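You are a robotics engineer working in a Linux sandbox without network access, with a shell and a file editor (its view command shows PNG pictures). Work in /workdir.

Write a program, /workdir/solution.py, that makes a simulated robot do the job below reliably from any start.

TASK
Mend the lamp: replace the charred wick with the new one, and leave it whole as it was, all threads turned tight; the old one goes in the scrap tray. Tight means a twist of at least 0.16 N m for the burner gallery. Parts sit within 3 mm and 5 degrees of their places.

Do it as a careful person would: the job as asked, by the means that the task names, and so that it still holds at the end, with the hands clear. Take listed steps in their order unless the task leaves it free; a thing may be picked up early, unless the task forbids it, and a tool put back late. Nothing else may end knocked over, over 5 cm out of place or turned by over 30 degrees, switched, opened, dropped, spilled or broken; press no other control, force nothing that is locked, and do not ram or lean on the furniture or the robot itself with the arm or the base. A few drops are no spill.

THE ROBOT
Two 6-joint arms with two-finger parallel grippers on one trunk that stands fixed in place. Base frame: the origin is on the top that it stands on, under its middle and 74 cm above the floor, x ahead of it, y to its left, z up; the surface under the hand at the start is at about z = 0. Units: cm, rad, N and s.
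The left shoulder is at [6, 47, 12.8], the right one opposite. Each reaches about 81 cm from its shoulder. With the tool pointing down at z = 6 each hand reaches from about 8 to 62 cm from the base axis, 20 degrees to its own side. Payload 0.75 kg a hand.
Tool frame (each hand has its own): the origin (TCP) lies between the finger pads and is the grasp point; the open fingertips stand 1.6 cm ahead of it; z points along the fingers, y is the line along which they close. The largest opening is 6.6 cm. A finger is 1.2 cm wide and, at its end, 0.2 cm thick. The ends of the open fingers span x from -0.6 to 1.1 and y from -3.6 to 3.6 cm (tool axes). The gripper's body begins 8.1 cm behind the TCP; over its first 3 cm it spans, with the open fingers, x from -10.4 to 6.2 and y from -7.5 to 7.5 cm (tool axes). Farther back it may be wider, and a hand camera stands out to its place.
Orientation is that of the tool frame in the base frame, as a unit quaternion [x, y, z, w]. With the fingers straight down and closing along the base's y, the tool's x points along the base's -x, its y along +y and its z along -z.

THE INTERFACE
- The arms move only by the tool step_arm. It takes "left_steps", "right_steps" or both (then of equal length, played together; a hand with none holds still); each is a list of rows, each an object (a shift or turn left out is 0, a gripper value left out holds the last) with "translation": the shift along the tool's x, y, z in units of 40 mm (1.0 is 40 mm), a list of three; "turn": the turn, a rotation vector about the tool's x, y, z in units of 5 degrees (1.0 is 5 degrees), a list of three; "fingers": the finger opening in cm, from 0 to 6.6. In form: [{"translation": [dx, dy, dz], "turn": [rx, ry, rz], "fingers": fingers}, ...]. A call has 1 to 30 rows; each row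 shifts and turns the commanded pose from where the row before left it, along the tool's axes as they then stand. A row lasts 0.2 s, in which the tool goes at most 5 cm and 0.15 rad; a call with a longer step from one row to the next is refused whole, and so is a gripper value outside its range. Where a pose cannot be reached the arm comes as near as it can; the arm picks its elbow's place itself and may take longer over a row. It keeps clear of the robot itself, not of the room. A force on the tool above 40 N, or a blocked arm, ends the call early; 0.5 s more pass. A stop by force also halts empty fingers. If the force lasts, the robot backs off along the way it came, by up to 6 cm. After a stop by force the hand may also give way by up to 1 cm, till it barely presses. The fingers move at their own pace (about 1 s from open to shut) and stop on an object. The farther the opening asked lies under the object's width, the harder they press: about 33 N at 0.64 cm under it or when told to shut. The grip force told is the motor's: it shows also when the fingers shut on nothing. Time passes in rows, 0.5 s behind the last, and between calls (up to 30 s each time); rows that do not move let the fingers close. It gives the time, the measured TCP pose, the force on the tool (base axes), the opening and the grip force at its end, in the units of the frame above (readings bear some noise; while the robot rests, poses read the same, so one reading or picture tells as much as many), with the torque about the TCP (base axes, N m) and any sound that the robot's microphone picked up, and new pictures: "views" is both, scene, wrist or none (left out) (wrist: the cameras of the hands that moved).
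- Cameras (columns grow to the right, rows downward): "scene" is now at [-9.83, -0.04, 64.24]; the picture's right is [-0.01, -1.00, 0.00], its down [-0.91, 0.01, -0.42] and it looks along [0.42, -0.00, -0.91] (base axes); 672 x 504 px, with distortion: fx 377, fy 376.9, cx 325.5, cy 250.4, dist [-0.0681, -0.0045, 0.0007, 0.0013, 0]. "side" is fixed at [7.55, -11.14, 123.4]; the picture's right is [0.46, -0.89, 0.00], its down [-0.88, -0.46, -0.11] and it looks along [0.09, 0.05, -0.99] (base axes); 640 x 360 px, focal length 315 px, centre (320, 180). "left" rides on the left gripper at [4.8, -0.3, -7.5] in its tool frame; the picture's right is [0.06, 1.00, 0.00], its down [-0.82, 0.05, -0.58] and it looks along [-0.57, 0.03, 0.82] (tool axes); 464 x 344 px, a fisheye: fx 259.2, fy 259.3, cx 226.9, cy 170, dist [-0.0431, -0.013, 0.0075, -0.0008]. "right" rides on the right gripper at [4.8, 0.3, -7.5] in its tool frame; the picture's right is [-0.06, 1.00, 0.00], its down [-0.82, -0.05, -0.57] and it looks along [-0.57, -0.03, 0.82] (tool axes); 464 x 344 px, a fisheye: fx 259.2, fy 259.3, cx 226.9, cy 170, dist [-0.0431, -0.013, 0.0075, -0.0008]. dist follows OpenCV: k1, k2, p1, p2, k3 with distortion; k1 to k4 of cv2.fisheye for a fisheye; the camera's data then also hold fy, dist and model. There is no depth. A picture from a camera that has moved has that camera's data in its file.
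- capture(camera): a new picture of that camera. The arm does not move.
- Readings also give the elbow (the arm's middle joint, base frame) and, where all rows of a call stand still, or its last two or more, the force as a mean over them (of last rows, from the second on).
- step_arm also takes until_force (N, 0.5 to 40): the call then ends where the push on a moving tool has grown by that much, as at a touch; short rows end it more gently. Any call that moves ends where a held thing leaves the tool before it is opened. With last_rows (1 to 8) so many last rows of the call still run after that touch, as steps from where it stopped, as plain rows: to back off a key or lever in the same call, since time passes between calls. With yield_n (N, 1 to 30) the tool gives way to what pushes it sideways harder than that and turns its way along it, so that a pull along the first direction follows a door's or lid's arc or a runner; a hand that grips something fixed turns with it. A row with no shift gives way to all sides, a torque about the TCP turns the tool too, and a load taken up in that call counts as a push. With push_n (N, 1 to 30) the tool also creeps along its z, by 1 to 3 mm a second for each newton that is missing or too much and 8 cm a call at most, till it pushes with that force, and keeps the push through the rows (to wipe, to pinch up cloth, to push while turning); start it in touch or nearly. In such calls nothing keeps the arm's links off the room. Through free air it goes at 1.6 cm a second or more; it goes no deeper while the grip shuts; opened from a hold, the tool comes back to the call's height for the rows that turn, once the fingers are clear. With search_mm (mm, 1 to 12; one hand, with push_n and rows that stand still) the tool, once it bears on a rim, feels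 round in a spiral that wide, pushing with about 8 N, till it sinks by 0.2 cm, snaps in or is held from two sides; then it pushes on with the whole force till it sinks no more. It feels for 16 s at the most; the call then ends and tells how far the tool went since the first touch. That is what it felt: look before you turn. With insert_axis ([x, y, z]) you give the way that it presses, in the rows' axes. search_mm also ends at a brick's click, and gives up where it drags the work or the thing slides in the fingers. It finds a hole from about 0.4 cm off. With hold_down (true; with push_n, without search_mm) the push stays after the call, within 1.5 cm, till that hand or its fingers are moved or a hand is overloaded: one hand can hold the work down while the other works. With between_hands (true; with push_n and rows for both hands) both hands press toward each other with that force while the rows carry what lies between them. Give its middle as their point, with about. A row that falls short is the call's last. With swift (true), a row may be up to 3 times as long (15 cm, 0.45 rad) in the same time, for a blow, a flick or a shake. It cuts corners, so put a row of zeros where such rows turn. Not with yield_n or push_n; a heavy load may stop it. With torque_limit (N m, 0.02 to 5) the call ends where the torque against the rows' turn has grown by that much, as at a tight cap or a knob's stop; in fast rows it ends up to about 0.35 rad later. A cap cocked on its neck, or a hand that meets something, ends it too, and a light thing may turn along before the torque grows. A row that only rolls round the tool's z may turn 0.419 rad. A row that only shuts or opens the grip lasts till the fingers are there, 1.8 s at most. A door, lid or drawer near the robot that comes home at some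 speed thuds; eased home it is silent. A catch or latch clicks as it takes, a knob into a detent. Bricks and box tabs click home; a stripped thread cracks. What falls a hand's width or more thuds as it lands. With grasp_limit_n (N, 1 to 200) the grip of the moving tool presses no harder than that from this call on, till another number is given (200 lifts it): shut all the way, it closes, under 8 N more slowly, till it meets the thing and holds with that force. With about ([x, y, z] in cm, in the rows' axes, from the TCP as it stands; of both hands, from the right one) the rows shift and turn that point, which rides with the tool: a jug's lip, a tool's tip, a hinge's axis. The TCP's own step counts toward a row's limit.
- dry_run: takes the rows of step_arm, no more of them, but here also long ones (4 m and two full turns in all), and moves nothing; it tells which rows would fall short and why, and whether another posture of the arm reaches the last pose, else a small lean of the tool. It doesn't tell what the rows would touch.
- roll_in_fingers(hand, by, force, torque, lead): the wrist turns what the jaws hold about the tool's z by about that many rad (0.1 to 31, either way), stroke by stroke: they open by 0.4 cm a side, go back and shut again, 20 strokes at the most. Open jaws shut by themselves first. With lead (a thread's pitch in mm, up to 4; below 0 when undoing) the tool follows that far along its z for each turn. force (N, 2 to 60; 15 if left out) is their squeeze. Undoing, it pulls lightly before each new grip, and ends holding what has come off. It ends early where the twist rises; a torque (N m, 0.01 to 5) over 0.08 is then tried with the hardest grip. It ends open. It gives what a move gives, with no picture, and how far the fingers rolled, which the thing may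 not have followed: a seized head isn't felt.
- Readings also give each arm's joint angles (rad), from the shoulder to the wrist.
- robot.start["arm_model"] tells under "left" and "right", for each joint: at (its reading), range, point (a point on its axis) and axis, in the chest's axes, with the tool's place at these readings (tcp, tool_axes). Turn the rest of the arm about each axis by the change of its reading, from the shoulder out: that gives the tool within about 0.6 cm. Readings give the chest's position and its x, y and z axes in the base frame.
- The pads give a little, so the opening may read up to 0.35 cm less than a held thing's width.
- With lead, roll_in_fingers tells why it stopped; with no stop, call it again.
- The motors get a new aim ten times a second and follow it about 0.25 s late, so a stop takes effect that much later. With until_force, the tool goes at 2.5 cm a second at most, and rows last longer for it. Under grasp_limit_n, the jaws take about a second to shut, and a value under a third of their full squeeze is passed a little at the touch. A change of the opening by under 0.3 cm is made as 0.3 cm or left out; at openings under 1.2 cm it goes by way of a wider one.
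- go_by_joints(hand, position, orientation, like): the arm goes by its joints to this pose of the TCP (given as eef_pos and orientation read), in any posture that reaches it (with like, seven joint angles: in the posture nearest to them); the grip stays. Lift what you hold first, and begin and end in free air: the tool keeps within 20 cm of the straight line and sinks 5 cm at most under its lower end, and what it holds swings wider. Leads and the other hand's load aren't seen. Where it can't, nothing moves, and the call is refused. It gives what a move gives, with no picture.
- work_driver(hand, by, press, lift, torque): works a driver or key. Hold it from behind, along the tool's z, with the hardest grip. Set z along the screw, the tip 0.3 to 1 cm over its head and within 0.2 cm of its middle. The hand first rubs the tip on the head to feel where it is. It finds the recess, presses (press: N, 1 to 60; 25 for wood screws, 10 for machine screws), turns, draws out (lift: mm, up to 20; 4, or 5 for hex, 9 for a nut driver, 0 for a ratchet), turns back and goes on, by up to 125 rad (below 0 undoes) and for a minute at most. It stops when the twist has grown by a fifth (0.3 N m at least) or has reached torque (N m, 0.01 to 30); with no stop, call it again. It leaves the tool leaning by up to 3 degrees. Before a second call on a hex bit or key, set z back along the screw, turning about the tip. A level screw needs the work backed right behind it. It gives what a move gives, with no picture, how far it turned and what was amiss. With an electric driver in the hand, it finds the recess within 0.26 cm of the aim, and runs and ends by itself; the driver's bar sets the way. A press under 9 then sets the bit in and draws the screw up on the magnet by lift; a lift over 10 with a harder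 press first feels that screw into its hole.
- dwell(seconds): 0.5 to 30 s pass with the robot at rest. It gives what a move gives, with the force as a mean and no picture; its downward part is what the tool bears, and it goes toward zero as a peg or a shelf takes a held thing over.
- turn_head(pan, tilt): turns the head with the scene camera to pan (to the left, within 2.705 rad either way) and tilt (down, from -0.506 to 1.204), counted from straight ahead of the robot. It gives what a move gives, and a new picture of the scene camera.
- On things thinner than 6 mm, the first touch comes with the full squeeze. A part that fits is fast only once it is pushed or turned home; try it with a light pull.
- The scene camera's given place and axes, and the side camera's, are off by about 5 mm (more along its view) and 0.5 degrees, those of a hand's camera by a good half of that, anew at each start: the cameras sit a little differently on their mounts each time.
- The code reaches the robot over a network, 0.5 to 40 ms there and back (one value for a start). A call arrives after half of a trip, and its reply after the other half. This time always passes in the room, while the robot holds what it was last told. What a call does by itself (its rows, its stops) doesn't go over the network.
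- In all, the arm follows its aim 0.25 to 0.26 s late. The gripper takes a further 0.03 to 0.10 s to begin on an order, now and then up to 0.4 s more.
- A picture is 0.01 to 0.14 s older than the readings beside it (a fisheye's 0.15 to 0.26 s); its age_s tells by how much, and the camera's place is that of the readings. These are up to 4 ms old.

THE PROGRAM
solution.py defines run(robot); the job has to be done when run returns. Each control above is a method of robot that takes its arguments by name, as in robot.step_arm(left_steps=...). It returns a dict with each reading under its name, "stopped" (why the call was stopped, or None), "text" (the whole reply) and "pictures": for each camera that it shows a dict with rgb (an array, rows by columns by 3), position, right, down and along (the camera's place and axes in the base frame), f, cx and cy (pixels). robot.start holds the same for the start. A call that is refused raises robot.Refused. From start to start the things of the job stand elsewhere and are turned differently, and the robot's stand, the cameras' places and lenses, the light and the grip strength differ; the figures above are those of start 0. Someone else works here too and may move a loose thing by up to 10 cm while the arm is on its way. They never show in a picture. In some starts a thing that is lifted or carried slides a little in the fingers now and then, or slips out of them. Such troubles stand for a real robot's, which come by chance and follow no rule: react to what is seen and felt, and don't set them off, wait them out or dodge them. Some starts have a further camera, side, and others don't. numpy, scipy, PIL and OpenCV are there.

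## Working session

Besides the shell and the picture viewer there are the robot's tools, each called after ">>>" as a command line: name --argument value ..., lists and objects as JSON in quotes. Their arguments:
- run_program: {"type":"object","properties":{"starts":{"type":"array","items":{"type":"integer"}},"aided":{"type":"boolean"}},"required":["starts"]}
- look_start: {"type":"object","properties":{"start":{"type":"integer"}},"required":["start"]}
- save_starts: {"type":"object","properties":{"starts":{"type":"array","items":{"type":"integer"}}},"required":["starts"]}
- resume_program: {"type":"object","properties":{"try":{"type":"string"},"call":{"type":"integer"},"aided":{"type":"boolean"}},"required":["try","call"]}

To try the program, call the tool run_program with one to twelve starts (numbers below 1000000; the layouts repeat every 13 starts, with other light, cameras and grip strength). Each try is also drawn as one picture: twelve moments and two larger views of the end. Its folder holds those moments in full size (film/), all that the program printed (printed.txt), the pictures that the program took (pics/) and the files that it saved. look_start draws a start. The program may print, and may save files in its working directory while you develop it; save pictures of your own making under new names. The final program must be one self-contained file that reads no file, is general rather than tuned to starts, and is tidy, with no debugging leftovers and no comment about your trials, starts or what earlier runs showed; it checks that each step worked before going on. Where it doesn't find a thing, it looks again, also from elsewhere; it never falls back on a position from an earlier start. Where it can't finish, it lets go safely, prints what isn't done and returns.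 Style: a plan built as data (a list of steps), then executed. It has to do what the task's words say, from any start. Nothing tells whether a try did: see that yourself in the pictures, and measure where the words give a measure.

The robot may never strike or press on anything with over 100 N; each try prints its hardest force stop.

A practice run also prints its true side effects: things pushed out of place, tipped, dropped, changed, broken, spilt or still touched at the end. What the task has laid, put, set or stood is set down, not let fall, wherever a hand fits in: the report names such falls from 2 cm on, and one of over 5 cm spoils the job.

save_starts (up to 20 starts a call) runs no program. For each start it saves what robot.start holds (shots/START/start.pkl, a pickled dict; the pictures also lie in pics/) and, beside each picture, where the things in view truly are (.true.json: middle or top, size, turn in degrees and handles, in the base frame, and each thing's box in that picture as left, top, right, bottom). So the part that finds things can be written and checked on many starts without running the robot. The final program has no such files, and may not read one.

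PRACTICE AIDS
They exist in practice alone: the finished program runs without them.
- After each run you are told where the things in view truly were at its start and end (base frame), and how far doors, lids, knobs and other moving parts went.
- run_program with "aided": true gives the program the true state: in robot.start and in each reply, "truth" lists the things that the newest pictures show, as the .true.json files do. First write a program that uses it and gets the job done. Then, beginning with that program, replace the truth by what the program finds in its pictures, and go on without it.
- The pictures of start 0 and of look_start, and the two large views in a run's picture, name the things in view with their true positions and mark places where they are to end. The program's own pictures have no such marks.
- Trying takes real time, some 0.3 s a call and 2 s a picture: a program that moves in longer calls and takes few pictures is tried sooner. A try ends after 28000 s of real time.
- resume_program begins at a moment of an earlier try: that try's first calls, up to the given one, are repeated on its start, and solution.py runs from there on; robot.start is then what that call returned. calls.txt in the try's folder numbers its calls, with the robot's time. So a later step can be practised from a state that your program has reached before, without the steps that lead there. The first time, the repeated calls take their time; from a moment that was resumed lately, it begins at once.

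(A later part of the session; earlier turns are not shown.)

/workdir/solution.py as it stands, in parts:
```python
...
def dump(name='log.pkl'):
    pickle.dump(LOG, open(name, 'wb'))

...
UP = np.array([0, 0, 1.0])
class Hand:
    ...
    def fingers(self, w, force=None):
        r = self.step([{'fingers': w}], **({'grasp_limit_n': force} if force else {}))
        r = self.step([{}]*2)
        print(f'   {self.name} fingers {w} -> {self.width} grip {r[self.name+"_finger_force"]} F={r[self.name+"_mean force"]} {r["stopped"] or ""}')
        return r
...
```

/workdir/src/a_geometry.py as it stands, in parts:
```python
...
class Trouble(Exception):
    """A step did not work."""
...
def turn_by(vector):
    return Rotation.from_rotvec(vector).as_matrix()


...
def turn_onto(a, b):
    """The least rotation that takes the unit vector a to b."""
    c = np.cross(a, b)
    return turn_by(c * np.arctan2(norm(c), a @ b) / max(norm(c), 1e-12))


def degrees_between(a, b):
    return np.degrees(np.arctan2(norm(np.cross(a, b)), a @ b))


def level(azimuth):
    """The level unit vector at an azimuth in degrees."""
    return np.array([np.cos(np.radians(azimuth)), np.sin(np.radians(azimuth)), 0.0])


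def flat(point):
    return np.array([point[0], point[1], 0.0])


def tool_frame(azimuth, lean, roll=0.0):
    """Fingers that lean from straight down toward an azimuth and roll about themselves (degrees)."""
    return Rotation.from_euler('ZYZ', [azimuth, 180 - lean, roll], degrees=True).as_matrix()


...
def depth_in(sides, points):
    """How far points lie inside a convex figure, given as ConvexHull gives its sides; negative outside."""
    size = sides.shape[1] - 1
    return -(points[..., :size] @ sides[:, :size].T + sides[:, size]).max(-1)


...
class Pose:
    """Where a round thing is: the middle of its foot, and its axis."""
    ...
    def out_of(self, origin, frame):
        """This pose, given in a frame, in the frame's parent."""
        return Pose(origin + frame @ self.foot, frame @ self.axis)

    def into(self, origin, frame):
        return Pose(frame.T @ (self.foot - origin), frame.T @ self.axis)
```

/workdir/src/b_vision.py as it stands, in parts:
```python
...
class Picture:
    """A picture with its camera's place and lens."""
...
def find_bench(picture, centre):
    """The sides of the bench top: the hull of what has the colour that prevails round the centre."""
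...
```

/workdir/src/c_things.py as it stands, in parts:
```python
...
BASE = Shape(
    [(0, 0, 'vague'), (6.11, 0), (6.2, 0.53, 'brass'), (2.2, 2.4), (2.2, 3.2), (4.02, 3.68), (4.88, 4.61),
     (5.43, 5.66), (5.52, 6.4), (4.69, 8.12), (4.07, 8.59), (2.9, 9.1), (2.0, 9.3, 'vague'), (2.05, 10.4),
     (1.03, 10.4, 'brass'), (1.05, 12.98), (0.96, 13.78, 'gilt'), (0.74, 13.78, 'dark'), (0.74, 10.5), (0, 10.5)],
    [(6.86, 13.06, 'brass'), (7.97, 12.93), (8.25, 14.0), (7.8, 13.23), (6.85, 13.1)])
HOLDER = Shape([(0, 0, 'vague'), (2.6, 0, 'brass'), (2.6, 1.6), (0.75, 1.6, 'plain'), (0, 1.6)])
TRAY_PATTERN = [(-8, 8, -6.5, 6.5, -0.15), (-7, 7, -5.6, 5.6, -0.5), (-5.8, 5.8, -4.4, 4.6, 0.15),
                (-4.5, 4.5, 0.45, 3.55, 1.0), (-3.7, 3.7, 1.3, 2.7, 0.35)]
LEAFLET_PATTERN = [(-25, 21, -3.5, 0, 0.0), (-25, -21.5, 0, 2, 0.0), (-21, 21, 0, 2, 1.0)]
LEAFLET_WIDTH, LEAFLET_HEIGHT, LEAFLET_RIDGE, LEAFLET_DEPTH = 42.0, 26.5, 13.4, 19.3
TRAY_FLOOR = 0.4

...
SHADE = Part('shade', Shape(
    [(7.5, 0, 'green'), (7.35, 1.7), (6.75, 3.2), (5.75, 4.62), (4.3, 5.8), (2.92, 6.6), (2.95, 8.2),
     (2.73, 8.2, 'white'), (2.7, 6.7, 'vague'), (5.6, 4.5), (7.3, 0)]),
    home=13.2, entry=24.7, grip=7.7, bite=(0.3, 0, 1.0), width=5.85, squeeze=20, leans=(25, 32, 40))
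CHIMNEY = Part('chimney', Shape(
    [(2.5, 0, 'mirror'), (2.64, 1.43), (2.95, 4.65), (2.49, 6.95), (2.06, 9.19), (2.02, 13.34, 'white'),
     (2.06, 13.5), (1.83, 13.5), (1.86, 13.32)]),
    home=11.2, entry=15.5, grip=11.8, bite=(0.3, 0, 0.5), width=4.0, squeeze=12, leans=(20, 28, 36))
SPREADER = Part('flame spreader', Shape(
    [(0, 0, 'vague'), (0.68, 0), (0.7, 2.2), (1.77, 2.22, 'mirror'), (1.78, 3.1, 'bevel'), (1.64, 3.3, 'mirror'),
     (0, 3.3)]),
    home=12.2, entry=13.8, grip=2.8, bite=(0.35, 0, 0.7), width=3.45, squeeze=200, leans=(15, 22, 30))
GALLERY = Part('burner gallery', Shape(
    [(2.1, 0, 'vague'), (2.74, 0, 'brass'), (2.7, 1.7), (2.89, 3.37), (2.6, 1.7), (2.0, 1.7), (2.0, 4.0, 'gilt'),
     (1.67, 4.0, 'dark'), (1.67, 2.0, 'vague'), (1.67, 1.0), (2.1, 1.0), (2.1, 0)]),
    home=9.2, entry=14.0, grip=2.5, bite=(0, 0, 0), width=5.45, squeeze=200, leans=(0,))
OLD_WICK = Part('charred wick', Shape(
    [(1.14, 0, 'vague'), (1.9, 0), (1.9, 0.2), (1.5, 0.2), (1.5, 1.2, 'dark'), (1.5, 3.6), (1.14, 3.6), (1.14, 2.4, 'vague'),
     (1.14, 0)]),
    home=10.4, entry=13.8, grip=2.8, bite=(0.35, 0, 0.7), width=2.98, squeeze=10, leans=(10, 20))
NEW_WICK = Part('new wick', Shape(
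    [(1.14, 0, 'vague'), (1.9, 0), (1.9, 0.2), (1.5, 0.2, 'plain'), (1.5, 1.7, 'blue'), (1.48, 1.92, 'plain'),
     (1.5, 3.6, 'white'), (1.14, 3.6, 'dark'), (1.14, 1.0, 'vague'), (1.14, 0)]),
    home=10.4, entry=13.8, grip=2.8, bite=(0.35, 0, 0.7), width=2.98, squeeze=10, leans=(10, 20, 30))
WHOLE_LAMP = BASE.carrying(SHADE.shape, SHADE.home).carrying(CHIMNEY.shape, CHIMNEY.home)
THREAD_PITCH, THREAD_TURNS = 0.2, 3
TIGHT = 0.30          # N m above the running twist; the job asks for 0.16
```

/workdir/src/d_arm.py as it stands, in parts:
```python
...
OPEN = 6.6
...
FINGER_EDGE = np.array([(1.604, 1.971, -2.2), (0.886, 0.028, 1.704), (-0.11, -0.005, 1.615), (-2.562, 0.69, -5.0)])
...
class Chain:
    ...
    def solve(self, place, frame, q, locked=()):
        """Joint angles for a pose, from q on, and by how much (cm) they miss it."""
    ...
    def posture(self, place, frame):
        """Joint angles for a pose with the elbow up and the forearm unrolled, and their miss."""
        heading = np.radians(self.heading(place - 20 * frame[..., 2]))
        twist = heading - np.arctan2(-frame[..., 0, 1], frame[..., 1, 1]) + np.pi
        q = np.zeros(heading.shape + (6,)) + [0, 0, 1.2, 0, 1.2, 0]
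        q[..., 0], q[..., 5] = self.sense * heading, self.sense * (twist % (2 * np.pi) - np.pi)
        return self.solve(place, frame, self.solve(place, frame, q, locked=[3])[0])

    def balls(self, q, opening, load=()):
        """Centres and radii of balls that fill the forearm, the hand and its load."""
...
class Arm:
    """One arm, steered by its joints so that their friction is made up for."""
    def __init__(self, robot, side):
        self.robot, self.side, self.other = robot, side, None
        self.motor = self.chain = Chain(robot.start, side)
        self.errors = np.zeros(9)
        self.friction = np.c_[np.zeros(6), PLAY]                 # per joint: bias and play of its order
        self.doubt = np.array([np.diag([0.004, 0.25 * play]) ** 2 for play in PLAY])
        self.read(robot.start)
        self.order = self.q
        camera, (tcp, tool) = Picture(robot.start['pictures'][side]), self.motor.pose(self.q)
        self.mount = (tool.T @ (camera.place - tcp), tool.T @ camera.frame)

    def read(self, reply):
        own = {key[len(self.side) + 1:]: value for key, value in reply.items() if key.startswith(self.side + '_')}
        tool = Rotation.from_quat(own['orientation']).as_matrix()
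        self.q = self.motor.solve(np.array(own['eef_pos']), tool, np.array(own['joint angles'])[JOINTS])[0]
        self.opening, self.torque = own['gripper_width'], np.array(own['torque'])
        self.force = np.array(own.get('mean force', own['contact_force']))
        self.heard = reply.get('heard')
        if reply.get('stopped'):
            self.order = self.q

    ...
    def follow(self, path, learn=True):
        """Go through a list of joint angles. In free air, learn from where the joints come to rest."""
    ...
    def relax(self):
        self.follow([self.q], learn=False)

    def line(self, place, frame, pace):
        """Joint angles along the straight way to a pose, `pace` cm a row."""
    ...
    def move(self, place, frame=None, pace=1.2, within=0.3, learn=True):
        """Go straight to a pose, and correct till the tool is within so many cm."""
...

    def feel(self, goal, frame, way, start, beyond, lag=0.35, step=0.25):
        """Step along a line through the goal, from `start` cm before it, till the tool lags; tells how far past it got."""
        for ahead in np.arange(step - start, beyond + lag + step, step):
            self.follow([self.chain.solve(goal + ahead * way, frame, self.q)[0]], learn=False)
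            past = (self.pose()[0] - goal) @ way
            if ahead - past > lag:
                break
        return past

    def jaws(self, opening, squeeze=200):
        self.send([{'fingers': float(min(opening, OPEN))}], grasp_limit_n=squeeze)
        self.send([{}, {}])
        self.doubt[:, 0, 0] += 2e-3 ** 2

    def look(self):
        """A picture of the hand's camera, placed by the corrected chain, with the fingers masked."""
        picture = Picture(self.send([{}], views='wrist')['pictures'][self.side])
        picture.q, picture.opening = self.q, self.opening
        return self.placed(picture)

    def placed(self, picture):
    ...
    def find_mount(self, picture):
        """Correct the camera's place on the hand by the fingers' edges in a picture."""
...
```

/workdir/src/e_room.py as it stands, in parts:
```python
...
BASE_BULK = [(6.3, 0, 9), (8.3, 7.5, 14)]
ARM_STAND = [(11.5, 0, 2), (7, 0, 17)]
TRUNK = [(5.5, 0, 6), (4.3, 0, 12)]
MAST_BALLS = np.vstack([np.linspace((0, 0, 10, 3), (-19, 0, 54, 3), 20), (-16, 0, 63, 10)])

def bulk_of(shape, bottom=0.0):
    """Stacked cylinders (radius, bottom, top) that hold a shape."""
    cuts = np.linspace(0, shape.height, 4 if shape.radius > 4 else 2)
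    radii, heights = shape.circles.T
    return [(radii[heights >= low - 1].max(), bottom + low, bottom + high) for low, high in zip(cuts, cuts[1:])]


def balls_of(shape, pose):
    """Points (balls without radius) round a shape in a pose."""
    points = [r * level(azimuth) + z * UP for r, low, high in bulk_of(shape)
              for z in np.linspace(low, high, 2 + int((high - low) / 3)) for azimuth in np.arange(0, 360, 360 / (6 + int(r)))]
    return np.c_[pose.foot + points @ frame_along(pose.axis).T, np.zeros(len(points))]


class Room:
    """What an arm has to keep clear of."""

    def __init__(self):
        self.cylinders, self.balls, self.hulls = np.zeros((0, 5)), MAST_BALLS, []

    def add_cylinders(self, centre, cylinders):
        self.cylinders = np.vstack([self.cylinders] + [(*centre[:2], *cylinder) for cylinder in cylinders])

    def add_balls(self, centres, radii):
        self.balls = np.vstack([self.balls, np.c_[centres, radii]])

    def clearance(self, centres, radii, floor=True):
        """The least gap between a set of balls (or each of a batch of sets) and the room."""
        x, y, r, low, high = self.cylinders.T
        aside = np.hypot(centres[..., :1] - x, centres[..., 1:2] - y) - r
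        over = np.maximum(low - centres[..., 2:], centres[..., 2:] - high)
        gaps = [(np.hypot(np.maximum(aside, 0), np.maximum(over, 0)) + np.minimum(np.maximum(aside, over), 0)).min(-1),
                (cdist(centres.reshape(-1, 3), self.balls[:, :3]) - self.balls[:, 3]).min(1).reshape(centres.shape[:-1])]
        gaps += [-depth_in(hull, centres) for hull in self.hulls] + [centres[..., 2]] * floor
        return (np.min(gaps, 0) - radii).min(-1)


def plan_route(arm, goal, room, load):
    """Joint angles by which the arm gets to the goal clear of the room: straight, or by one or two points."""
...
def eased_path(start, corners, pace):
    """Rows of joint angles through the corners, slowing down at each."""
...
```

View /workdir/view/a.png

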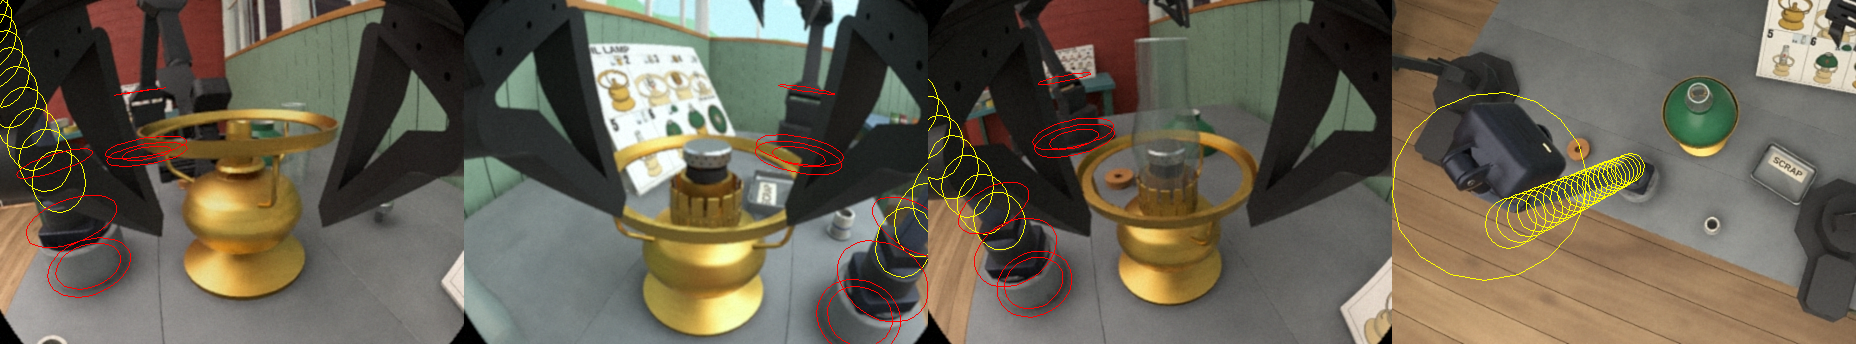

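```bash
cd /workdir/src; python3 - <<'E'
s=open('e_room.py').read()
s=s.replace("(-19, 0, 54, 3)","(-17.5, 0, 54, 3)")
s=s.replace("class Room:",'''def prism(centre, yaw, half_width, section):
    """The sides of a prism that lies along a yaw; its section lists (depth, height) corners."""
    return ConvexHull([centre + along * level(yaw) + depth * level(yaw + 90) + height * UP
                       for along in (-half_width, half_width) for depth, height in section]).equations


class Room:''')
open('e_room.py','w').write(s)
s=open('c_things.py').read()
s=s.replace("""LEAFLET_WIDTH, LEAFLET_HEIGHT, LEAFLET_RIDGE, LEAFLET_DEPTH = 42.0, 26.5, 13.4, 19.3
""","""LEAFLET_PRISM = (22.5, [(-0.5, 0), (13.2, 27), (19.5, 0)])
TRAY_PRISM = (6.5, [(-5, 0), (-5, 2.2), (5, 2.2), (5, 0)])
""")
open('c_things.py','w').write(s)
s=open('d_arm.py').read()
old=s[s.index("    def feel("):s.index("    def jaws(")]
s=s.replace(old,'''    def feel(self, goal, frame, way, touch, beyond, lag=0.35, step=0.25):
        """Step along a line through the goal till the tool lags, and tell how far past the goal it got.

        Nothing is expected in its way till `touch` cm past the goal (negative: before it)."""
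        past = (self.pose()[0] - goal) @ way
        for ahead in np.arange(past + step, beyond + lag + step, step):
            self.follow([self.chain.solve(goal + ahead * way, frame, self.q)[0]], learn=ahead < touch)
            past = (self.pose()[0] - goal) @ way
            if ahead - past > lag + 0.3 * (ahead < touch):
                break
        return past

''')
s=s.replace("        self.heard = reply.get('heard')\n","        self.heard += str(reply.get('heard') or '')\n")
s=s.replace("        self.errors = np.zeros(9)\n","        self.errors, self.heard = np.zeros(9), ''\n")
open('d_arm.py','w').write(s)
E
cat > f_job.py <<'E'
# ---------------------------------------------------------------- the job

WORK_AREA = np.array([20.0, -10.0, 0.0])
CALIBRATION_VIEWS = [(15, 30, 8, 0), (15, 18, 22, 0), (11, 27, 25, 0), (8, 31, 15, 40), (6, 31, 15, -40)]
STAND_OFF = 6.0                         # cm back along the fingers, where the hand looks before it grips
FOOT_TIP, FOOT_LEAN, FOOT_RADIUS, FOOT_HEIGHT = FINGER_EDGE[1] * [1, 0, 1], 58, 5.3, 1.0
STROKE = 150                            # degrees that the wrist rolls to either side
NUDGES = [(0, 0), (0, 0), (0.12, 0), (-0.12, 0), (0, 0.12), (0, -0.12)]


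class Job:
    """What is known of the bench, and the steps of the job. The right hand works; the left one steadies the lamp."""

    def __init__(self, robot):
        self.robot = robot
        self.left, self.right = Arm(robot, 'left'), Arm(robot, 'right')
        self.left.other, self.right.other = self.right, self.left
        self.bench = self.lamp = self.tray = self.leaflet = self.holder = None
        self.mounted = [OLD_WICK, GALLERY, SPREADER, CHIMNEY, SHADE]
        self.loose = {}                          # part: its Pose on the bench
        self.held = self.in_hand = None          # the right hand's part, and its Pose in the tool frame
        self.steadied = None                     # the lamp's place and the left arm's order when that pressed

    # ------------------------------------------------------------ looking

    def scan(self, picture):
        """Find in a wide picture the things that are not known yet."""
        if self.lamp is None:
            seen = sight(picture, WHOLE_LAMP, Pose(WORK_AREA, UP), 32, tilt=0.3)
            if seen.share < 0.7:
                return
            self.lamp = Pose(flat(seen.at(14)), UP)
        if self.bench is None:
            self.bench = find_bench(picture, self.lamp.foot)
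        if self.leaflet is None:
            score, *where = find_pattern(picture, LEAFLET_PATTERN, WORK_AREA, 55, 0, range(-150, -29, 3), 0.7, self.bench)
            self.leaflet = where if score > 0.55 else None
        if self.tray is None:
            self.find_tray(picture, WORK_AREA, 40)
        lamp = [(self.lamp_shape(), self.lamp)]
        if NEW_WICK not in self.loose:
            seen = sight(picture, NEW_WICK.shape, Pose(WORK_AREA, UP), 42, lamp, tilt=0.3)
            if seen.share > 0.7:
                self.loose[NEW_WICK] = Pose(flat(seen.foot), UP)
        if self.holder is None:
            seen = sight(picture, HOLDER, Pose(self.lamp.foot + [0, 15, 0], UP), 25, lamp, tilt=0.3)
            self.holder = flat(seen.foot) if seen.share > 0.75 else None

    def find_tray(self, picture, centre, radius):
        score, *where = find_pattern(picture, TRAY_PATTERN, centre, radius, TRAY_FLOOR, range(0, 360, 8), 0.4, self.bench)
        if score > 0.45:
            self.tray = where
        return score > 0.45

    def overviews(self):
        """New wide pictures, from one place after another."""
        yield Picture(self.robot.capture(camera='scene')['pictures']['scene'])
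        if 'side' in self.robot.start['pictures']:
            yield Picture(self.robot.capture(camera='side')['pictures']['side'])
        for pan in (-0.6, 0.5, 0.0):
            yield Picture(self.robot.turn_head(pan=pan, tilt=1.15)['pictures']['scene'])

    def lamp_shape(self):
        return WHOLE_LAMP if SHADE in self.mounted else BASE

    def round_about(self, arm, but=None):
        """The (shape, pose) of the parts on the lamp and in the hand, which hide things in its pictures."""
        others = [(part.shape, self.pose_of(part)) for part in self.mounted if part is not but]
        if arm is self.right and self.held not in (None, but):
            others.append((self.held.shape, self.pose_of(self.held)))
        return others

    def pose_of(self, part):
        if part is self.held:
            return self.in_hand.out_of(*self.right.pose())
        return self.loose.get(part) or Pose(self.lamp.at(part.home), self.lamp.axis)

    def see_lamp(self, arm, picture):
        """The lamp in a hand's picture, near where it was or else farther off."""
        others = [] if SHADE in self.mounted else self.round_about(arm)
        seen = fit_shape(picture, self.lamp_shape(), self.lamp, others, 12, tilt=1.5)
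        for radius in (3, 12):
            if seen.share < 0.75 or seen.count < 80:
                seen = sight(picture, self.lamp_shape(), self.lamp, radius, others if radius < 5 else [], tilt=1.5)
        if seen.share < 0.6 or seen.count < 60:
            raise Trouble('the lamp is not seen where it stood')
        if arm is self.right:
            self.lamp = seen
        return seen

    def see_part(self, part, picture, radius=1.0, tilt=2.0):
        """A part near where it is thought to be, or None."""
        others = self.round_about(self.right, part) + [(BASE, self.lamp)]
        seen = sight(picture, part.shape, self.pose_of(part), radius, others, (0, -0.4, 0.4), tilt)
        return seen if seen.share > 0.55 and seen.count > 25 else None

    def see_held(self, picture):
        """Check that the part is still in the hand, and measure how it sits there."""
        part = self.held
        if self.right.opening < part.width - 0.8:
            raise Trouble(f'the {part.name} has slipped out of the fingers')
        seen = self.see_part(part, picture, tilt=4.0)
        if seen:
            self.in_hand = seen.into(*self.right.pose())

    # ------------------------------------------------------------ getting about

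    def room(self, arm, but=()):
        room = Room()
        room.add_cylinders((0, 0), TRUNK)
        for each in (self.left, self.right):
            room.add_cylinders(each.chain.shoulder, ARM_STAND)
        room.add_balls(*arm.other.chain.balls(arm.other.q, arm.other.opening))
        if self.lamp and 'lamp' not in but:
            room.add_cylinders(self.lamp.at(13), BASE_BULK)
            for part in self.mounted:
                room.add_cylinders(self.lamp.at(13), bulk_of(part.shape, part.home))
        for part, pose in self.loose.items():
            if part not in but:
                room.add_cylinders(pose.foot, bulk_of(part.shape))
        if self.holder is not None:
            room.add_cylinders(self.holder, bulk_of(HOLDER))
        room.hulls = [prism(*where, *size) for where, size in ((self.leaflet, LEAFLET_PRISM), (self.tray, TRAY_PRISM)) if where]
        return room

    def load(self, arm):
        return balls_of(self.held.shape, self.in_hand) if self.held and arm is self.right else ()

    def travel(self, arm, place, frame):
        goal, miss = arm.chain.posture(place, frame)
        if miss > 0.3:
            raise Trouble(f'the {arm.side} arm cannot reach {np.round(place)}')
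        arm.follow(eased_path(arm.q, plan_route(arm, goal, self.room(arm), self.load(arm)), 2.5))

    def stand_clear(self, arm):
        self.travel(arm, flat(arm.chain.shoulder) + [24, 0, 36], tool_frame(0, 20))

    def ease(self, arm, places, frames, room, floor=True):
        """How well poses suit an arm: their clearance in cm, less if it is stretched or its wrist straight."""
        q, miss = arm.chain.posture(places, frames)
        gap = room.clearance(*arm.chain.balls(q, OPEN), floor)
        stretch = norm(places - 20 * frames[..., 2] - arm.chain.shoulder, axis=-1)
        merit = np.minimum(gap, 3) - 0.5 * np.maximum(stretch - 56, 0) - 8 * np.maximum(0.3 - np.abs(q[..., 4]), 0)
        return np.where(miss < 0.3, merit, -99)

    def hand_for(self, foot, axis, swing=0.0):
        """The tool's pose that puts the held part's foot there, along that axis."""
        lean = np.degrees(np.arctan2(-self.in_hand.axis[0], -self.in_hand.axis[2]))
        frame = tool_frame(self.right.chain.heading(foot) + swing, lean)
        frame = turn_onto(frame @ self.in_hand.axis, axis) @ frame
        return foot - frame @ self.in_hand.foot, frame

    def way_to(self, part, pose):
        """The frame in which the hand best takes a part, so that it also gets it over the lamp."""
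        arm, options = self.right, []
        room = self.room(arm, [part, 'lamp'] if part in self.mounted else [part])
        for rank, lean in enumerate(part.leans):
            over = tool_frame(arm.chain.heading(self.lamp.foot), lean)
            high = self.ease(arm, self.lamp.at(part.entry + 1.5 + part.grip) - over @ part.bite, over, Room.of_robot(), False)
            for swing in (0, -20, 20, -40, 40, -65, 65, -90, 90):
                frame = turn_onto(UP, pose.axis) @ tool_frame(arm.chain.heading(pose.foot) + swing, lean)
                places = pose.at(part.grip) - frame @ part.bite - np.outer([0, STAND_OFF], frame[:, 2])
                merit = min(high, self.ease(arm, places, np.array([frame] * 2), room, False).min())
                options.append((merit - 0.25 * rank - 0.012 * abs(swing), merit, frame))
        _, merit, frame = max(options, key=lambda option: option[0])
        if merit < -2:
            raise Trouble(f'the hand cannot get at the {part.name}')
        return frame

    def free_spot(self):
        """A place on the bench for the held part that is in the way of nothing still to be done."""
        arm, part = self.right, self.held
        headings, reaches = np.stack(np.meshgrid(np.arange(15, 130, 2.5), np.arange(20, 66, 1.5)), 0).reshape(2, -1)
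        turns = turn_by(np.radians(headings)[:, None] * UP)
        spots = flat(arm.chain.shoulder) + reaches[:, None] * turns[..., 0]
        room, needed = self.room(arm), self.room(arm)
        needed.add_cylinders(self.lamp.foot, [(9, 0, 11), (13, 11, 40)])
        visits = [self.tray[0]] + [pose.foot for other, pose in self.loose.items() if other is NEW_WICK]
        for centre in visits:
            needed.add_cylinders(centre, [(5, 0, 5), (11, 5, 40)])
        body = balls_of(part.shape, Pose(np.zeros(3), UP))
        merit = np.minimum(needed.clearance(spots[:, None] + body[:, :3], 0, False), 3)
        merit = np.minimum(merit, depth_in(self.bench, spots) - part.shape.radius)
        keep = merit > 0
        spots, turns, reaches, merit = spots[keep], turns[keep], reaches[keep], merit[keep]
        ahead = flat(arm.chain.shoulder) + [40, 0, 0]
        place, frame = self.hand_for(ahead, UP)
        places, frames = spots + turns @ (place - ahead), turns @ frame
        for shift in (0, 6 * UP, -STAND_OFF * frames[..., 2]) if len(spots) else ():
            merit = np.minimum(merit, self.ease(arm, places + shift, frames, room, False))
        if not (merit > 0.3).any():
            raise Trouble(f'there is no room for the {part.name}')
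        apart = np.minimum(cdist(spots, visits).min(1), 35)
        return spots[np.argmax(merit + 0.003 * part.shape.height * apart - 0.005 * np.abs(reaches - 42) - 99 * (merit <= 0.3))]

    # ------------------------------------------------------------ taking and leaving parts

    def locate(self, part, picture):
        """Where a part is, by a close picture; None if it is not there."""
        if part in self.mounted:
            self.see_lamp(self.right, picture)
            seen = self.see_part(part, picture, 0.5)
            home = self.pose_of(part)
            return seen if seen and part in (SHADE, CHIMNEY, GALLERY) else home
        seen = self.see_part(part, picture, 2.0) or self.see_part(part, picture, 12.0)
        if seen:
            self.loose[part] = Pose(seen.at(part.grip) - part.grip * UP, UP)
            return self.loose[part]
        return None

    def approach(self, part):
        """Bring the open hand before a part; its pose as seen from there, and the frame to take it in."""
        arm = self.right
        for _ in range(4):
            expected = self.pose_of(part)
            frame = self.way_to(part, expected)
            self.travel(arm, expected.at(part.grip) - frame @ part.bite - STAND_OFF * frame[:, 2], frame)
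            pose = self.locate(part, arm.look())
            if pose is None:
                self.search_for(part)
            elif norm(pose.at(part.grip) - expected.at(part.grip)) < 2:
                return pose, turn_onto(expected.axis, pose.axis) @ frame
        raise Trouble(f'the {part.name} does not stay where it is seen')

    def search_for(self, part):
        raise Trouble(f'the {part.name} is not found')

    def grip(self, part, place, frame):
        """Close the hand on a part, coming along the fingers."""
        arm = self.right
        arm.move(place - 2.5 * frame[:, 2], frame, within=0.15)
        arm.move(place, frame, pace=0.5, within=0.1)
        arm.jaws(0, part.squeeze)
        if abs(arm.opening - part.width) > 0.45:
            found = arm.opening
            self.let_go()
            raise Trouble(f'the jaws read {found} cm on the {part.name}')

    def let_go(self):
        arm = self.right
        arm.relax()
        arm.jaws(OPEN)
        self.held = None
        place, frame = arm.pose()
        arm.move(place - 2.5 * frame[:, 2], frame, pace=0.5)
        arm.move(place - STAND_OFF * frame[:, 2], frame)

    def fetch(self, part):
        """Take a part, wherever it is, and lift it clear."""
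        if self.held is part:
            return
        pose, frame = self.approach(part)
        self.grip(part, pose.at(part.grip) - frame @ part.bite, frame)
        self.lift(part, pose)

    def lift(self, part, pose):
        arm = self.right
        place, frame = arm.pose()
        self.held, self.in_hand = part, pose.into(place, frame)
        self.loose.pop(part, None)
        rise, axis = 2.5, UP
        if part in self.mounted:
            self.mounted.remove(part)
            rise, axis = part.entry + 1.5 - part.home, self.lamp.axis
            if arm.feel(place, frame, axis, -9, -1.2, lag=2.2) < 0.4:
                self.mounted.append(part)
                self.let_go()
                raise Trouble(f'the {part.name} does not come off')
        for height in np.linspace(0, rise, int(rise / 2.6) + 2)[1:]:
            arm.move(place + height * axis, frame, pace=0.5, within=0.2)
        self.see_held(arm.look())

    def set_down(self, spot):
        """Stand the held part on a spot, by touch."""
        arm, part = self.right, self.held
        self.travel(arm, *self.hand_for(spot + 3.5 * UP, UP))
        self.see_held(arm.look())
        place, frame = self.hand_for(spot, UP)
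        arm.move(place + 1.5 * UP, frame, within=0.15)
        if arm.feel(place, frame, -UP, -1.0, 1.5) < -1.2:
            arm.move(place + 3.5 * UP, frame)
            raise Trouble(f'something is in the way of the {part.name}')
        self.loose[part] = self.pose_of(part)
        self.let_go()

    def line_up(self, part):
        """Bring the held part over the lamp's axis, both measured in the same picture."""
        arm = self.right
        self.travel(arm, *self.hand_for(self.lamp.at(part.entry + 1.8), self.lamp.axis))
        for _ in range(3):
            picture = arm.look()
            self.see_held(picture)
            if part is not SHADE:
                self.see_lamp(arm, picture)
            place, frame = self.hand_for(self.lamp.at(part.entry + 1.5), self.lamp.axis)
            off = norm(place - arm.pose()[0])
            arm.move(place, frame, pace=0.6, within=0.12)
            if off < 0.7:
                break

    def seat(self, part, rest):
        """Lower the held part onto the lamp till its foot rests at that height; where it catches, try again."""
        arm = self.right
        for nudge in NUDGES:
            self.line_up(part)
            over = arm.pose()
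            place, frame = self.hand_for(self.lamp.at(rest) + flat(nudge), self.lamp.axis)
            if arm.feel(place, frame, -self.lamp.axis, rest - part.entry - 0.3, 0.6) > -0.5:
                return
            arm.move(*over, pace=0.5, learn=False)
        raise Trouble(f'the {part.name} catches on its way down')

    def check_seated(self, part, picture):
        self.see_lamp(self.right, picture)
        seen, home = self.see_part(part, picture), self.pose_of(part)
        if seen:
            off, tilt = norm(seen.at(part.grip) - home.at(part.grip)), degrees_between(seen.axis, home.axis)
            print(f'  the {part.name} sits {10 * off:.1f} mm and {tilt:.1f} degrees from its place')

    def stroke(self, sense, foot_height):
        """Take the gallery with the wrist rolled right back; yields the poses that turn it, 10 degrees apart."""
        arm = self.right
        self.steady_lamp()
        for _ in range(2):
            frame = turn_onto(UP, self.lamp.axis) @ tool_frame(arm.chain.heading(self.lamp.foot), 0, -sense * STROKE)
            self.travel(arm, self.lamp.at(foot_height + GALLERY.grip + STAND_OFF), frame)
            before = self.lamp
            if norm(self.see_lamp(arm, arm.look()).at(12) - before.at(12)) < 1.5:
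                break
        self.grip(GALLERY, self.lamp.at(foot_height + GALLERY.grip), turn_onto(frame[:, 2], -self.lamp.axis) @ frame)
        place, frame = arm.pose()
        return lambda angle: (place - sense * THREAD_PITCH * angle / 360 * self.lamp.axis,
                              frame @ turn_by(np.radians(sense * angle) * UP))

    # ------------------------------------------------------------ the steps

    def survey(self):
        self.scan(Picture(self.robot.start['pictures']['scene']))
        for arm in (self.left, self.right):
            arm.jaws(OPEN)
            self.stand_clear(arm)
        for picture in self.overviews():
            self.scan(picture)
            if self.lamp and self.tray and NEW_WICK in self.loose:
                return
        raise Trouble('the lamp, the scrap tray and the new wick are not all found')

    def calibrate(self, side):
        """Look at the lamp from several sides to learn how the arm truly stands."""
        arm, views, landmark = getattr(self, side), [], self.lamp.at(18)
        for back, height, lean, roll in CALIBRATION_VIEWS:
            heading = arm.chain.heading(landmark)
            frame = tool_frame(heading, lean, roll)
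            places = flat(landmark) + height * UP - np.outer(back + np.arange(0, 12, 2), level(heading))
            fine = self.ease(arm, places, np.array([frame] * len(places)), self.room(arm)) > 2
            if not fine.any():
                continue
            self.travel(arm, places[fine.argmax()], frame)
            picture = arm.look()
            if not views:
                arm.find_mount(picture)
                picture = arm.placed(picture)
            seen = sight(picture, WHOLE_LAMP, Pose(flat(landmark), UP), 4 if views else 7, (), (0, -1.5, 1.5), 6)
            if seen.share < 0.6:
                continue
            views.append((arm.q, Pose(seen.at(18), seen.axis).into(*arm.pose())))
            found = arm.calibrate(views, landmark)
        if len(views) < 3:
            raise Trouble(f'the {side} camera does not see the lamp')
        if arm is self.right:
            self.lamp = Pose(flat(found), UP)
        self.stand_clear(arm)

    def steady_lamp(self):
        """Press the left fingertips on the lamp's foot, unless they still do."""
        arm = self.left
        if self.steadied and norm(self.steadied[0] - self.lamp.at(12)) < 0.6 and self.steadied[1] is arm.order:
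            return
        self.free_lamp()
        room, options = self.room(arm, ['lamp']), []
        for swing in range(-40, 41, 8):
            azimuth = arm.chain.heading(self.lamp.foot) + swing
            frame = tool_frame(azimuth, FOOT_LEAN)
            tips = flat(self.lamp.foot) + [FOOT_HEIGHT * UP - FOOT_RADIUS * level(azimuth), 4 * UP - 10 * level(azimuth)]
            merit = self.ease(arm, tips - frame @ FOOT_TIP, np.array([frame] * 2), room, False).min()
            options.append((merit - 0.015 * abs(swing), level(azimuth), frame, tips[1]))
        _, inward, frame, tip = max(options, key=lambda option: option[0])
        self.travel(arm, tip - frame @ FOOT_TIP, frame)
        seen = self.see_lamp(arm, arm.look())
        arm.jaws(0)
        place = seen.at(FOOT_HEIGHT) - FOOT_RADIUS * inward - frame @ FOOT_TIP
        self.steadied = (self.lamp.at(12), None)
        arm.move(place + 1.2 * UP, frame, within=0.15)
        past = arm.feel(place, frame, -UP, -0.6, 0.8)
        if abs(past) > 0.6:
            raise Trouble("the left fingers do not meet the lamp's foot")
        arm.follow([arm.chain.solve(place - (past + 1.0) * UP - 0.3 * inward, frame, arm.q)[0]], learn=False)
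        self.steadied = (self.lamp.at(12), arm.order)

    def free_lamp(self):
        arm = self.left
        if self.steadied:
            self.steadied = None
            place, frame = arm.pose()
            arm.move(place + UP, frame, pace=0.5, learn=False)
            arm.move(place + 3 * UP - 5 * flat(frame[:, 2]), frame)
            arm.jaws(OPEN)

    def leave_lamp(self):
        self.free_lamp()
        self.stand_clear(self.left)

    def put_aside(self, part):
        if part in self.mounted and part in (SPREADER, OLD_WICK):
            self.steady_lamp()
        self.fetch(part)
        self.set_down(self.free_spot())
        if not self.locate(part, self.right.look()):
            raise Trouble(f'the {part.name} does not stand where it was put')

    def unscrew(self, part):
        """Turn the gallery off its thread, and lift it."""
        arm, risen = self.right, 0.0
        for count in range(1, 9):
            turned_by = self.stroke(-1, part.home + risen)
            for angle in range(30, 2 * STROKE + 1, 30):
                arm.follow(arm.line(*turned_by(angle), 1.5), learn=False)
            risen = min(risen + THREAD_PITCH * 2 * STROKE / 360, THREAD_PITCH * THREAD_TURNS)
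            if count * 2 * STROKE > 360 * THREAD_TURNS + 60:
                if arm.feel(*arm.pose(), self.lamp.axis, -9, 0.2, lag=0.6) > 0.4:
                    place = arm.pose()[0]
                    return self.lift(part, Pose(place - part.grip * self.lamp.axis, self.lamp.axis))
            self.let_go()
        raise Trouble('the gallery does not come off its thread')

    def scrap(self, part):
        self.steady_lamp()
        self.fetch(part)
        self.set_down(self.tray[0] + TRAY_FLOOR * UP)

    def put_on(self, part):
        self.fetch(part)
        self.seat(part, part.home + THREAD_PITCH * THREAD_TURNS * (part is GALLERY))
        if part is SPREADER:
            self.snap_home()
        self.mounted.append(part)
        self.let_go()
        self.check_seated(part, self.right.look())

    def snap_home(self):
        arm = self.right
        arm.heard = ''
        place, frame = arm.pose()
        for depth in np.arange(0.5, 2.6, 0.2):
            arm.follow([arm.chain.solve(place - depth * self.lamp.axis, frame, arm.q)[0]], learn=False)
            if arm.heard or arm.force[2] > 32:
                break
        if not arm.heard:
            raise Trouble('the flame spreader does not snap home')

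    def tighten(self, part):
        """Screw the gallery down till the twist has grown by TIGHT."""
        arm, risen, running = self.right, THREAD_PITCH * THREAD_TURNS, []
        for _ in range(8):
            turned_by, angle, twist = self.stroke(1, part.home + risen), 0, 0.0
            while angle < 2 * STROKE and twist < TIGHT:
                angle += 10 if twist < 0.1 else 3
                arm.follow(arm.line(*turned_by(angle), 1.5), learn=False)
                if twist < 0.1:
                    running.append(arm.torque @ self.lamp.axis)
                twist = arm.torque @ self.lamp.axis - min(np.median(running), 0.2)
            risen = max(risen - THREAD_PITCH * angle / 360, 0)
            self.let_go()
            if twist >= TIGHT:
                print(f'  the gallery is tight at {twist:.2f} N m')
                return self.check_seated(part, arm.look())
        raise Trouble('the gallery does not get tight')

    def finish(self):
        self.stand_clear(self.right)

    def give_up(self):
        pass


PLAN = [
    ('find the things', Job.survey),
    ('gauge the right arm', Job.calibrate, 'right'),
    ('gauge the left arm', Job.calibrate, 'left'),
    ('take the shade off', Job.put_aside, SHADE),
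    ('take the chimney off', Job.put_aside, CHIMNEY),
    ("hold the lamp's foot", Job.steady_lamp),
    ('pull the flame spreader out', Job.put_aside, SPREADER),
    ('unscrew the burner gallery', Job.unscrew, GALLERY),
    ('put the burner gallery aside', Job.put_aside, GALLERY),
    ('put the charred wick in the scrap tray', Job.scrap, OLD_WICK),
    ('fit the new wick', Job.put_on, NEW_WICK),
    ('put the burner gallery on', Job.put_on, GALLERY),
    ('screw the burner gallery tight', Job.tighten, GALLERY),
    ('press the flame spreader in', Job.put_on, SPREADER),
    ("let go of the lamp's foot", Job.leave_lamp),
    ('put the chimney on', Job.put_on, CHIMNEY),
    ('put the shade on', Job.put_on, SHADE),
    ('check the lamp and stand clear', Job.finish),
]
ATTEMPTS = 1


def carry_out(job, title, action, *arguments):
    """Do one step, with fresh attempts where it fails; tells whether it is done."""
    print(title)
    for _ in range(ATTEMPTS):
        try:
            action(job, *arguments)
            return True
        except (Trouble, job.robot.Refused) as trouble:
            print(f'  {trouble}')
    return False


def run(robot):
    job = Job(robot)
    for index, step in enumerate(PLAN):
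        if not carry_out(job, *step):
            job.give_up()
            print('NOT DONE:', '; '.join(title for title, *_ in PLAN[index:]))
            return
    print('The lamp is mended.')
E
python3 - <<'E'
s=open('/workdir/src/e_room.py').read()
s=s.replace("""        self.cylinders, self.balls, self.hulls = np.zeros((0, 5)), MAST_BALLS, []
""","""        self.cylinders, self.balls, self.hulls = np.array([(0, 0, *cylinder) for cylinder in TRUNK]), MAST_BALLS, []
""")
open('/workdir/src/e_room.py','w').write(s)
s=open('/workdir/src/f_job.py').read()
s=s.replace("        room.add_cylinders((0, 0), TRUNK)\n","").replace("Room.of_robot()","Room()")
open('/workdir/src/f_job.py','w').write(s)
E
cd /workdir; cat > dev/harness.py <<'E'


# ======================= dev harness (not part of the final program) =======================
import pickle, sys, types, io, traceback, time as _time
np.set_printoptions(precision=2, suppress=True, linewidth=220)
_m = types.ModuleType('prog'); sys.modules['prog'] = _m
for _k, _c in list(globals().items()):
    if isinstance(_c, type) and _c.__module__ == __name__:
        _c.__module__ = 'prog'; setattr(_m, _k, _c)
_PARTS = {p.name: p for p in (SHADE, CHIMNEY, SPREADER, GALLERY, OLD_WICK, NEW_WICK)}
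_TN = {'shade': 'lamp shade', 'chimney': 'lamp chimney'}
_D = dict(pics=[], moves=[], step='', truth={}, quiet=0)
class _Robot:
    def __init__(self, robot, n): self._r, self.n, self.start, self.Refused = robot, n, robot.start, robot.Refused
    def __getattr__(self, k):
        if k.startswith('_'): raise AttributeError(k)
        def call(**kw):
            self.n += 1
            r = getattr(self._r, k)(**kw); _D['r'] = r
            if r.get('pictures'): _D['truth'] = {t['name']: t for t in r.get('truth') or []}
            if r.get('stopped') or r.get('heard'): print(f"     [{self.n}] t={r.get('t')} {k} stopped={r.get('stopped')} heard={r.get('heard')}")
            return r
        return call
def _name(shape):
    return 'lamp' if shape in (BASE, WHOLE_LAMP) else 'holder' if shape is HOLDER else next((p.name for p in _PARTS.values() if p.shape is shape), '?')
def _report(kind, picture, shape, pose, s):
    n = _name(shape); t = _D['truth'].get('lamp base' if n == 'lamp' else _TN.get(n, n)); h = 7 if n == 'lamp' else shape.height/2
    tr = f" | err {s.at(h)-t['centre']} true tilt {t['tilt']}" if t else ''
    print(f"     {kind} #{len(_D['pics'])-1} {n}: at {s.at(h)} moved {s.at(h)-pose.at(h)} tilt {np.degrees(s.axis[:2])} n={s.count} share={s.share:.2f}{tr}")
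    if _D['pics'] and picture.rgb is _D['pics'][-1]['pic'].rgb: _D['pics'][-1]['fits'].append((n, shape is WHOLE_LAMP, s, picture.place, picture.frame))
_sight, _fit = sight, fit_shape
def sight(picture, shape, pose, *a, **k):
    _D['quiet'] += 1; s = _sight(picture, shape, pose, *a, **k); _D['quiet'] -= 1
    _report(f'sight{a[0]}', picture, shape, pose, s); return s
def fit_shape(picture, shape, pose, *a, **k):
    s = _fit(picture, shape, pose, *a, **k)
    if not _D['quiet']: _report('fit', picture, shape, pose, s)
    return s
_pattern = find_pattern
def find_pattern(*a):
    r = _pattern(*a); print('     pattern', 'tray' if a[1] is TRAY_PATTERN else 'leaflet', round(float(r[0]), 2), r[1], r[2]); return r
def _wrap(cls, name, after):
    f = getattr(cls, name)
    def g(self, *a, **k):
        r = f(self, *a, **k); after(self, r, *a, **k); return r
    setattr(cls, name, g)
def _looked(self, pic):
    job = _D['job']; small = copy.copy(pic)
    _D['pics'].append(dict(pic=small, side=self.side, step=_D['step'], truth=_D['truth'], fits=[], tool=self.pose(), mount=self.mount, call=self.robot.n,
                           held=job.held and job.held.name, mounted=[p.name for p in job.mounted]))
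_wrap(Arm, 'look', _looked)
_wrap(Arm, 'move', lambda s, r, place, *a, **k: VERBOSE and print(f"     {s.side} move {place} err {(s.pose()[0]-place)*10} mm F {s.force}"))
_wrap(Arm, 'jaws', lambda s, r, *a: print(f"     {s.side} jaws {a} -> {s.opening} F {s.force}"))
_wrap(Arm, 'feel', lambda s, r, goal, frame, way, *a, **k: print(f"     [{s.robot.n}] {s.side} feel {a} {k} past {r:.2f} off {(s.pose()[0]-goal-r*way)*10} mm F {s.force} w {s.opening}"))
_wrap(Arm, 'calibrate', lambda s, r, *a: print(f"     calib {np.degrees(s.errors)} {r}"))
_wrap(Arm, 'find_mount', lambda s, r, *a: print(f"     mount {s.mount[0]}"))
_wrap(Job, 'free_spot', lambda s, r: print(f"     spot {r}"))
_wrap(Job, 'travel', lambda s, r, arm, place, frame: print(f"     [{s.robot.n}] {arm.side} travel {place} z {frame[:, 2]} q {np.degrees(arm.q).round()} err {arm.pose()[0]-place}"))
_follow = Arm.follow
def _follow_logged(self, path, learn=True):
    q0, fr = self.q, self.friction.copy(); _follow(self, path, learn)
    _D['moves'].append(dict(side=self.side, step=_D['step'], q0=q0, aim=path[-1], n=len(path), q=self.q, order=self.order, fr=fr, F=self.force, T=self.torque, learn=learn, call=self.robot.n, held=bool(_D['job'].held), t=_D['r']['t']))
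Arm.follow = _follow_logged
class _P(pickle.Pickler):
    def persistent_id(self, o): return o.name if isinstance(o, Part) else 'robot' if isinstance(o, _Robot) else None
def run(robot):
    first = 0
    if RESUME:
        n, first, blob = pickle.load(open(RESUME, 'rb')); robot = _Robot(robot, n)
        u = pickle.Unpickler(io.BytesIO(blob)); u.persistent_load = lambda k: robot if k == 'robot' else _PARTS[k]; job = u.load()
    else:
        robot = _Robot(robot, 0); _D['truth'] = {t['name']: t for t in robot.start.get('truth') or []}; job = Job(robot)
    _D['job'] = job
    try:
        for index, step in list(enumerate(PLAN))[first:LAST]:
            _D['step'] = step[0]; b = io.BytesIO(); _P(b).dump(job); pickle.dump((robot.n, index, b.getvalue()), open(f'state_{index}.pkl', 'wb'))
            print(f"== {index} at call {robot.n} t={_D.get('r', {}).get('t')} cpu={_time.process_time():.0f}: ", end='')
            if not carry_out(job, *step):
                job.give_up(); print('NOT DONE from', index); return
        print('ALL DONE', robot.n)
    except Exception:
        print(traceback.format_exc())
    finally:
        for p in _D['pics']: p['pic'].hidden = np.packbits(p['pic'].hidden)
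        pickle.dump((_D['pics'], _D['moves']), open('log.pkl', 'wb'))
E
cat > dev/mk.sh <<'E'
#!/bin/bash
# usage: mk.sh [final | RESUME-path|- [LAST [VERBOSE]]]
cd /workdir
if [ "$1" = final ]; then cat src/*.py > solution.py; exit; fi
R=None; [ -n "$1" ] && [ "$1" != - ] && R="'/workdir/runs/$1'"
{ cat src/*.py; echo; echo "RESUME, LAST, VERBOSE = $R, ${2:-None}, ${3:-0}"; cat dev/harness.py; } > solution.py
E
chmod +x dev/mk.sh; dev/mk.sh - None 1; python3 -c "import runpy; runpy.run_path('solution.py')"; df -h /workdir | tail -1; du -sh runs
```

```text
/dev/vda        252G  2.2G   79G   3% /
515M	runs
```

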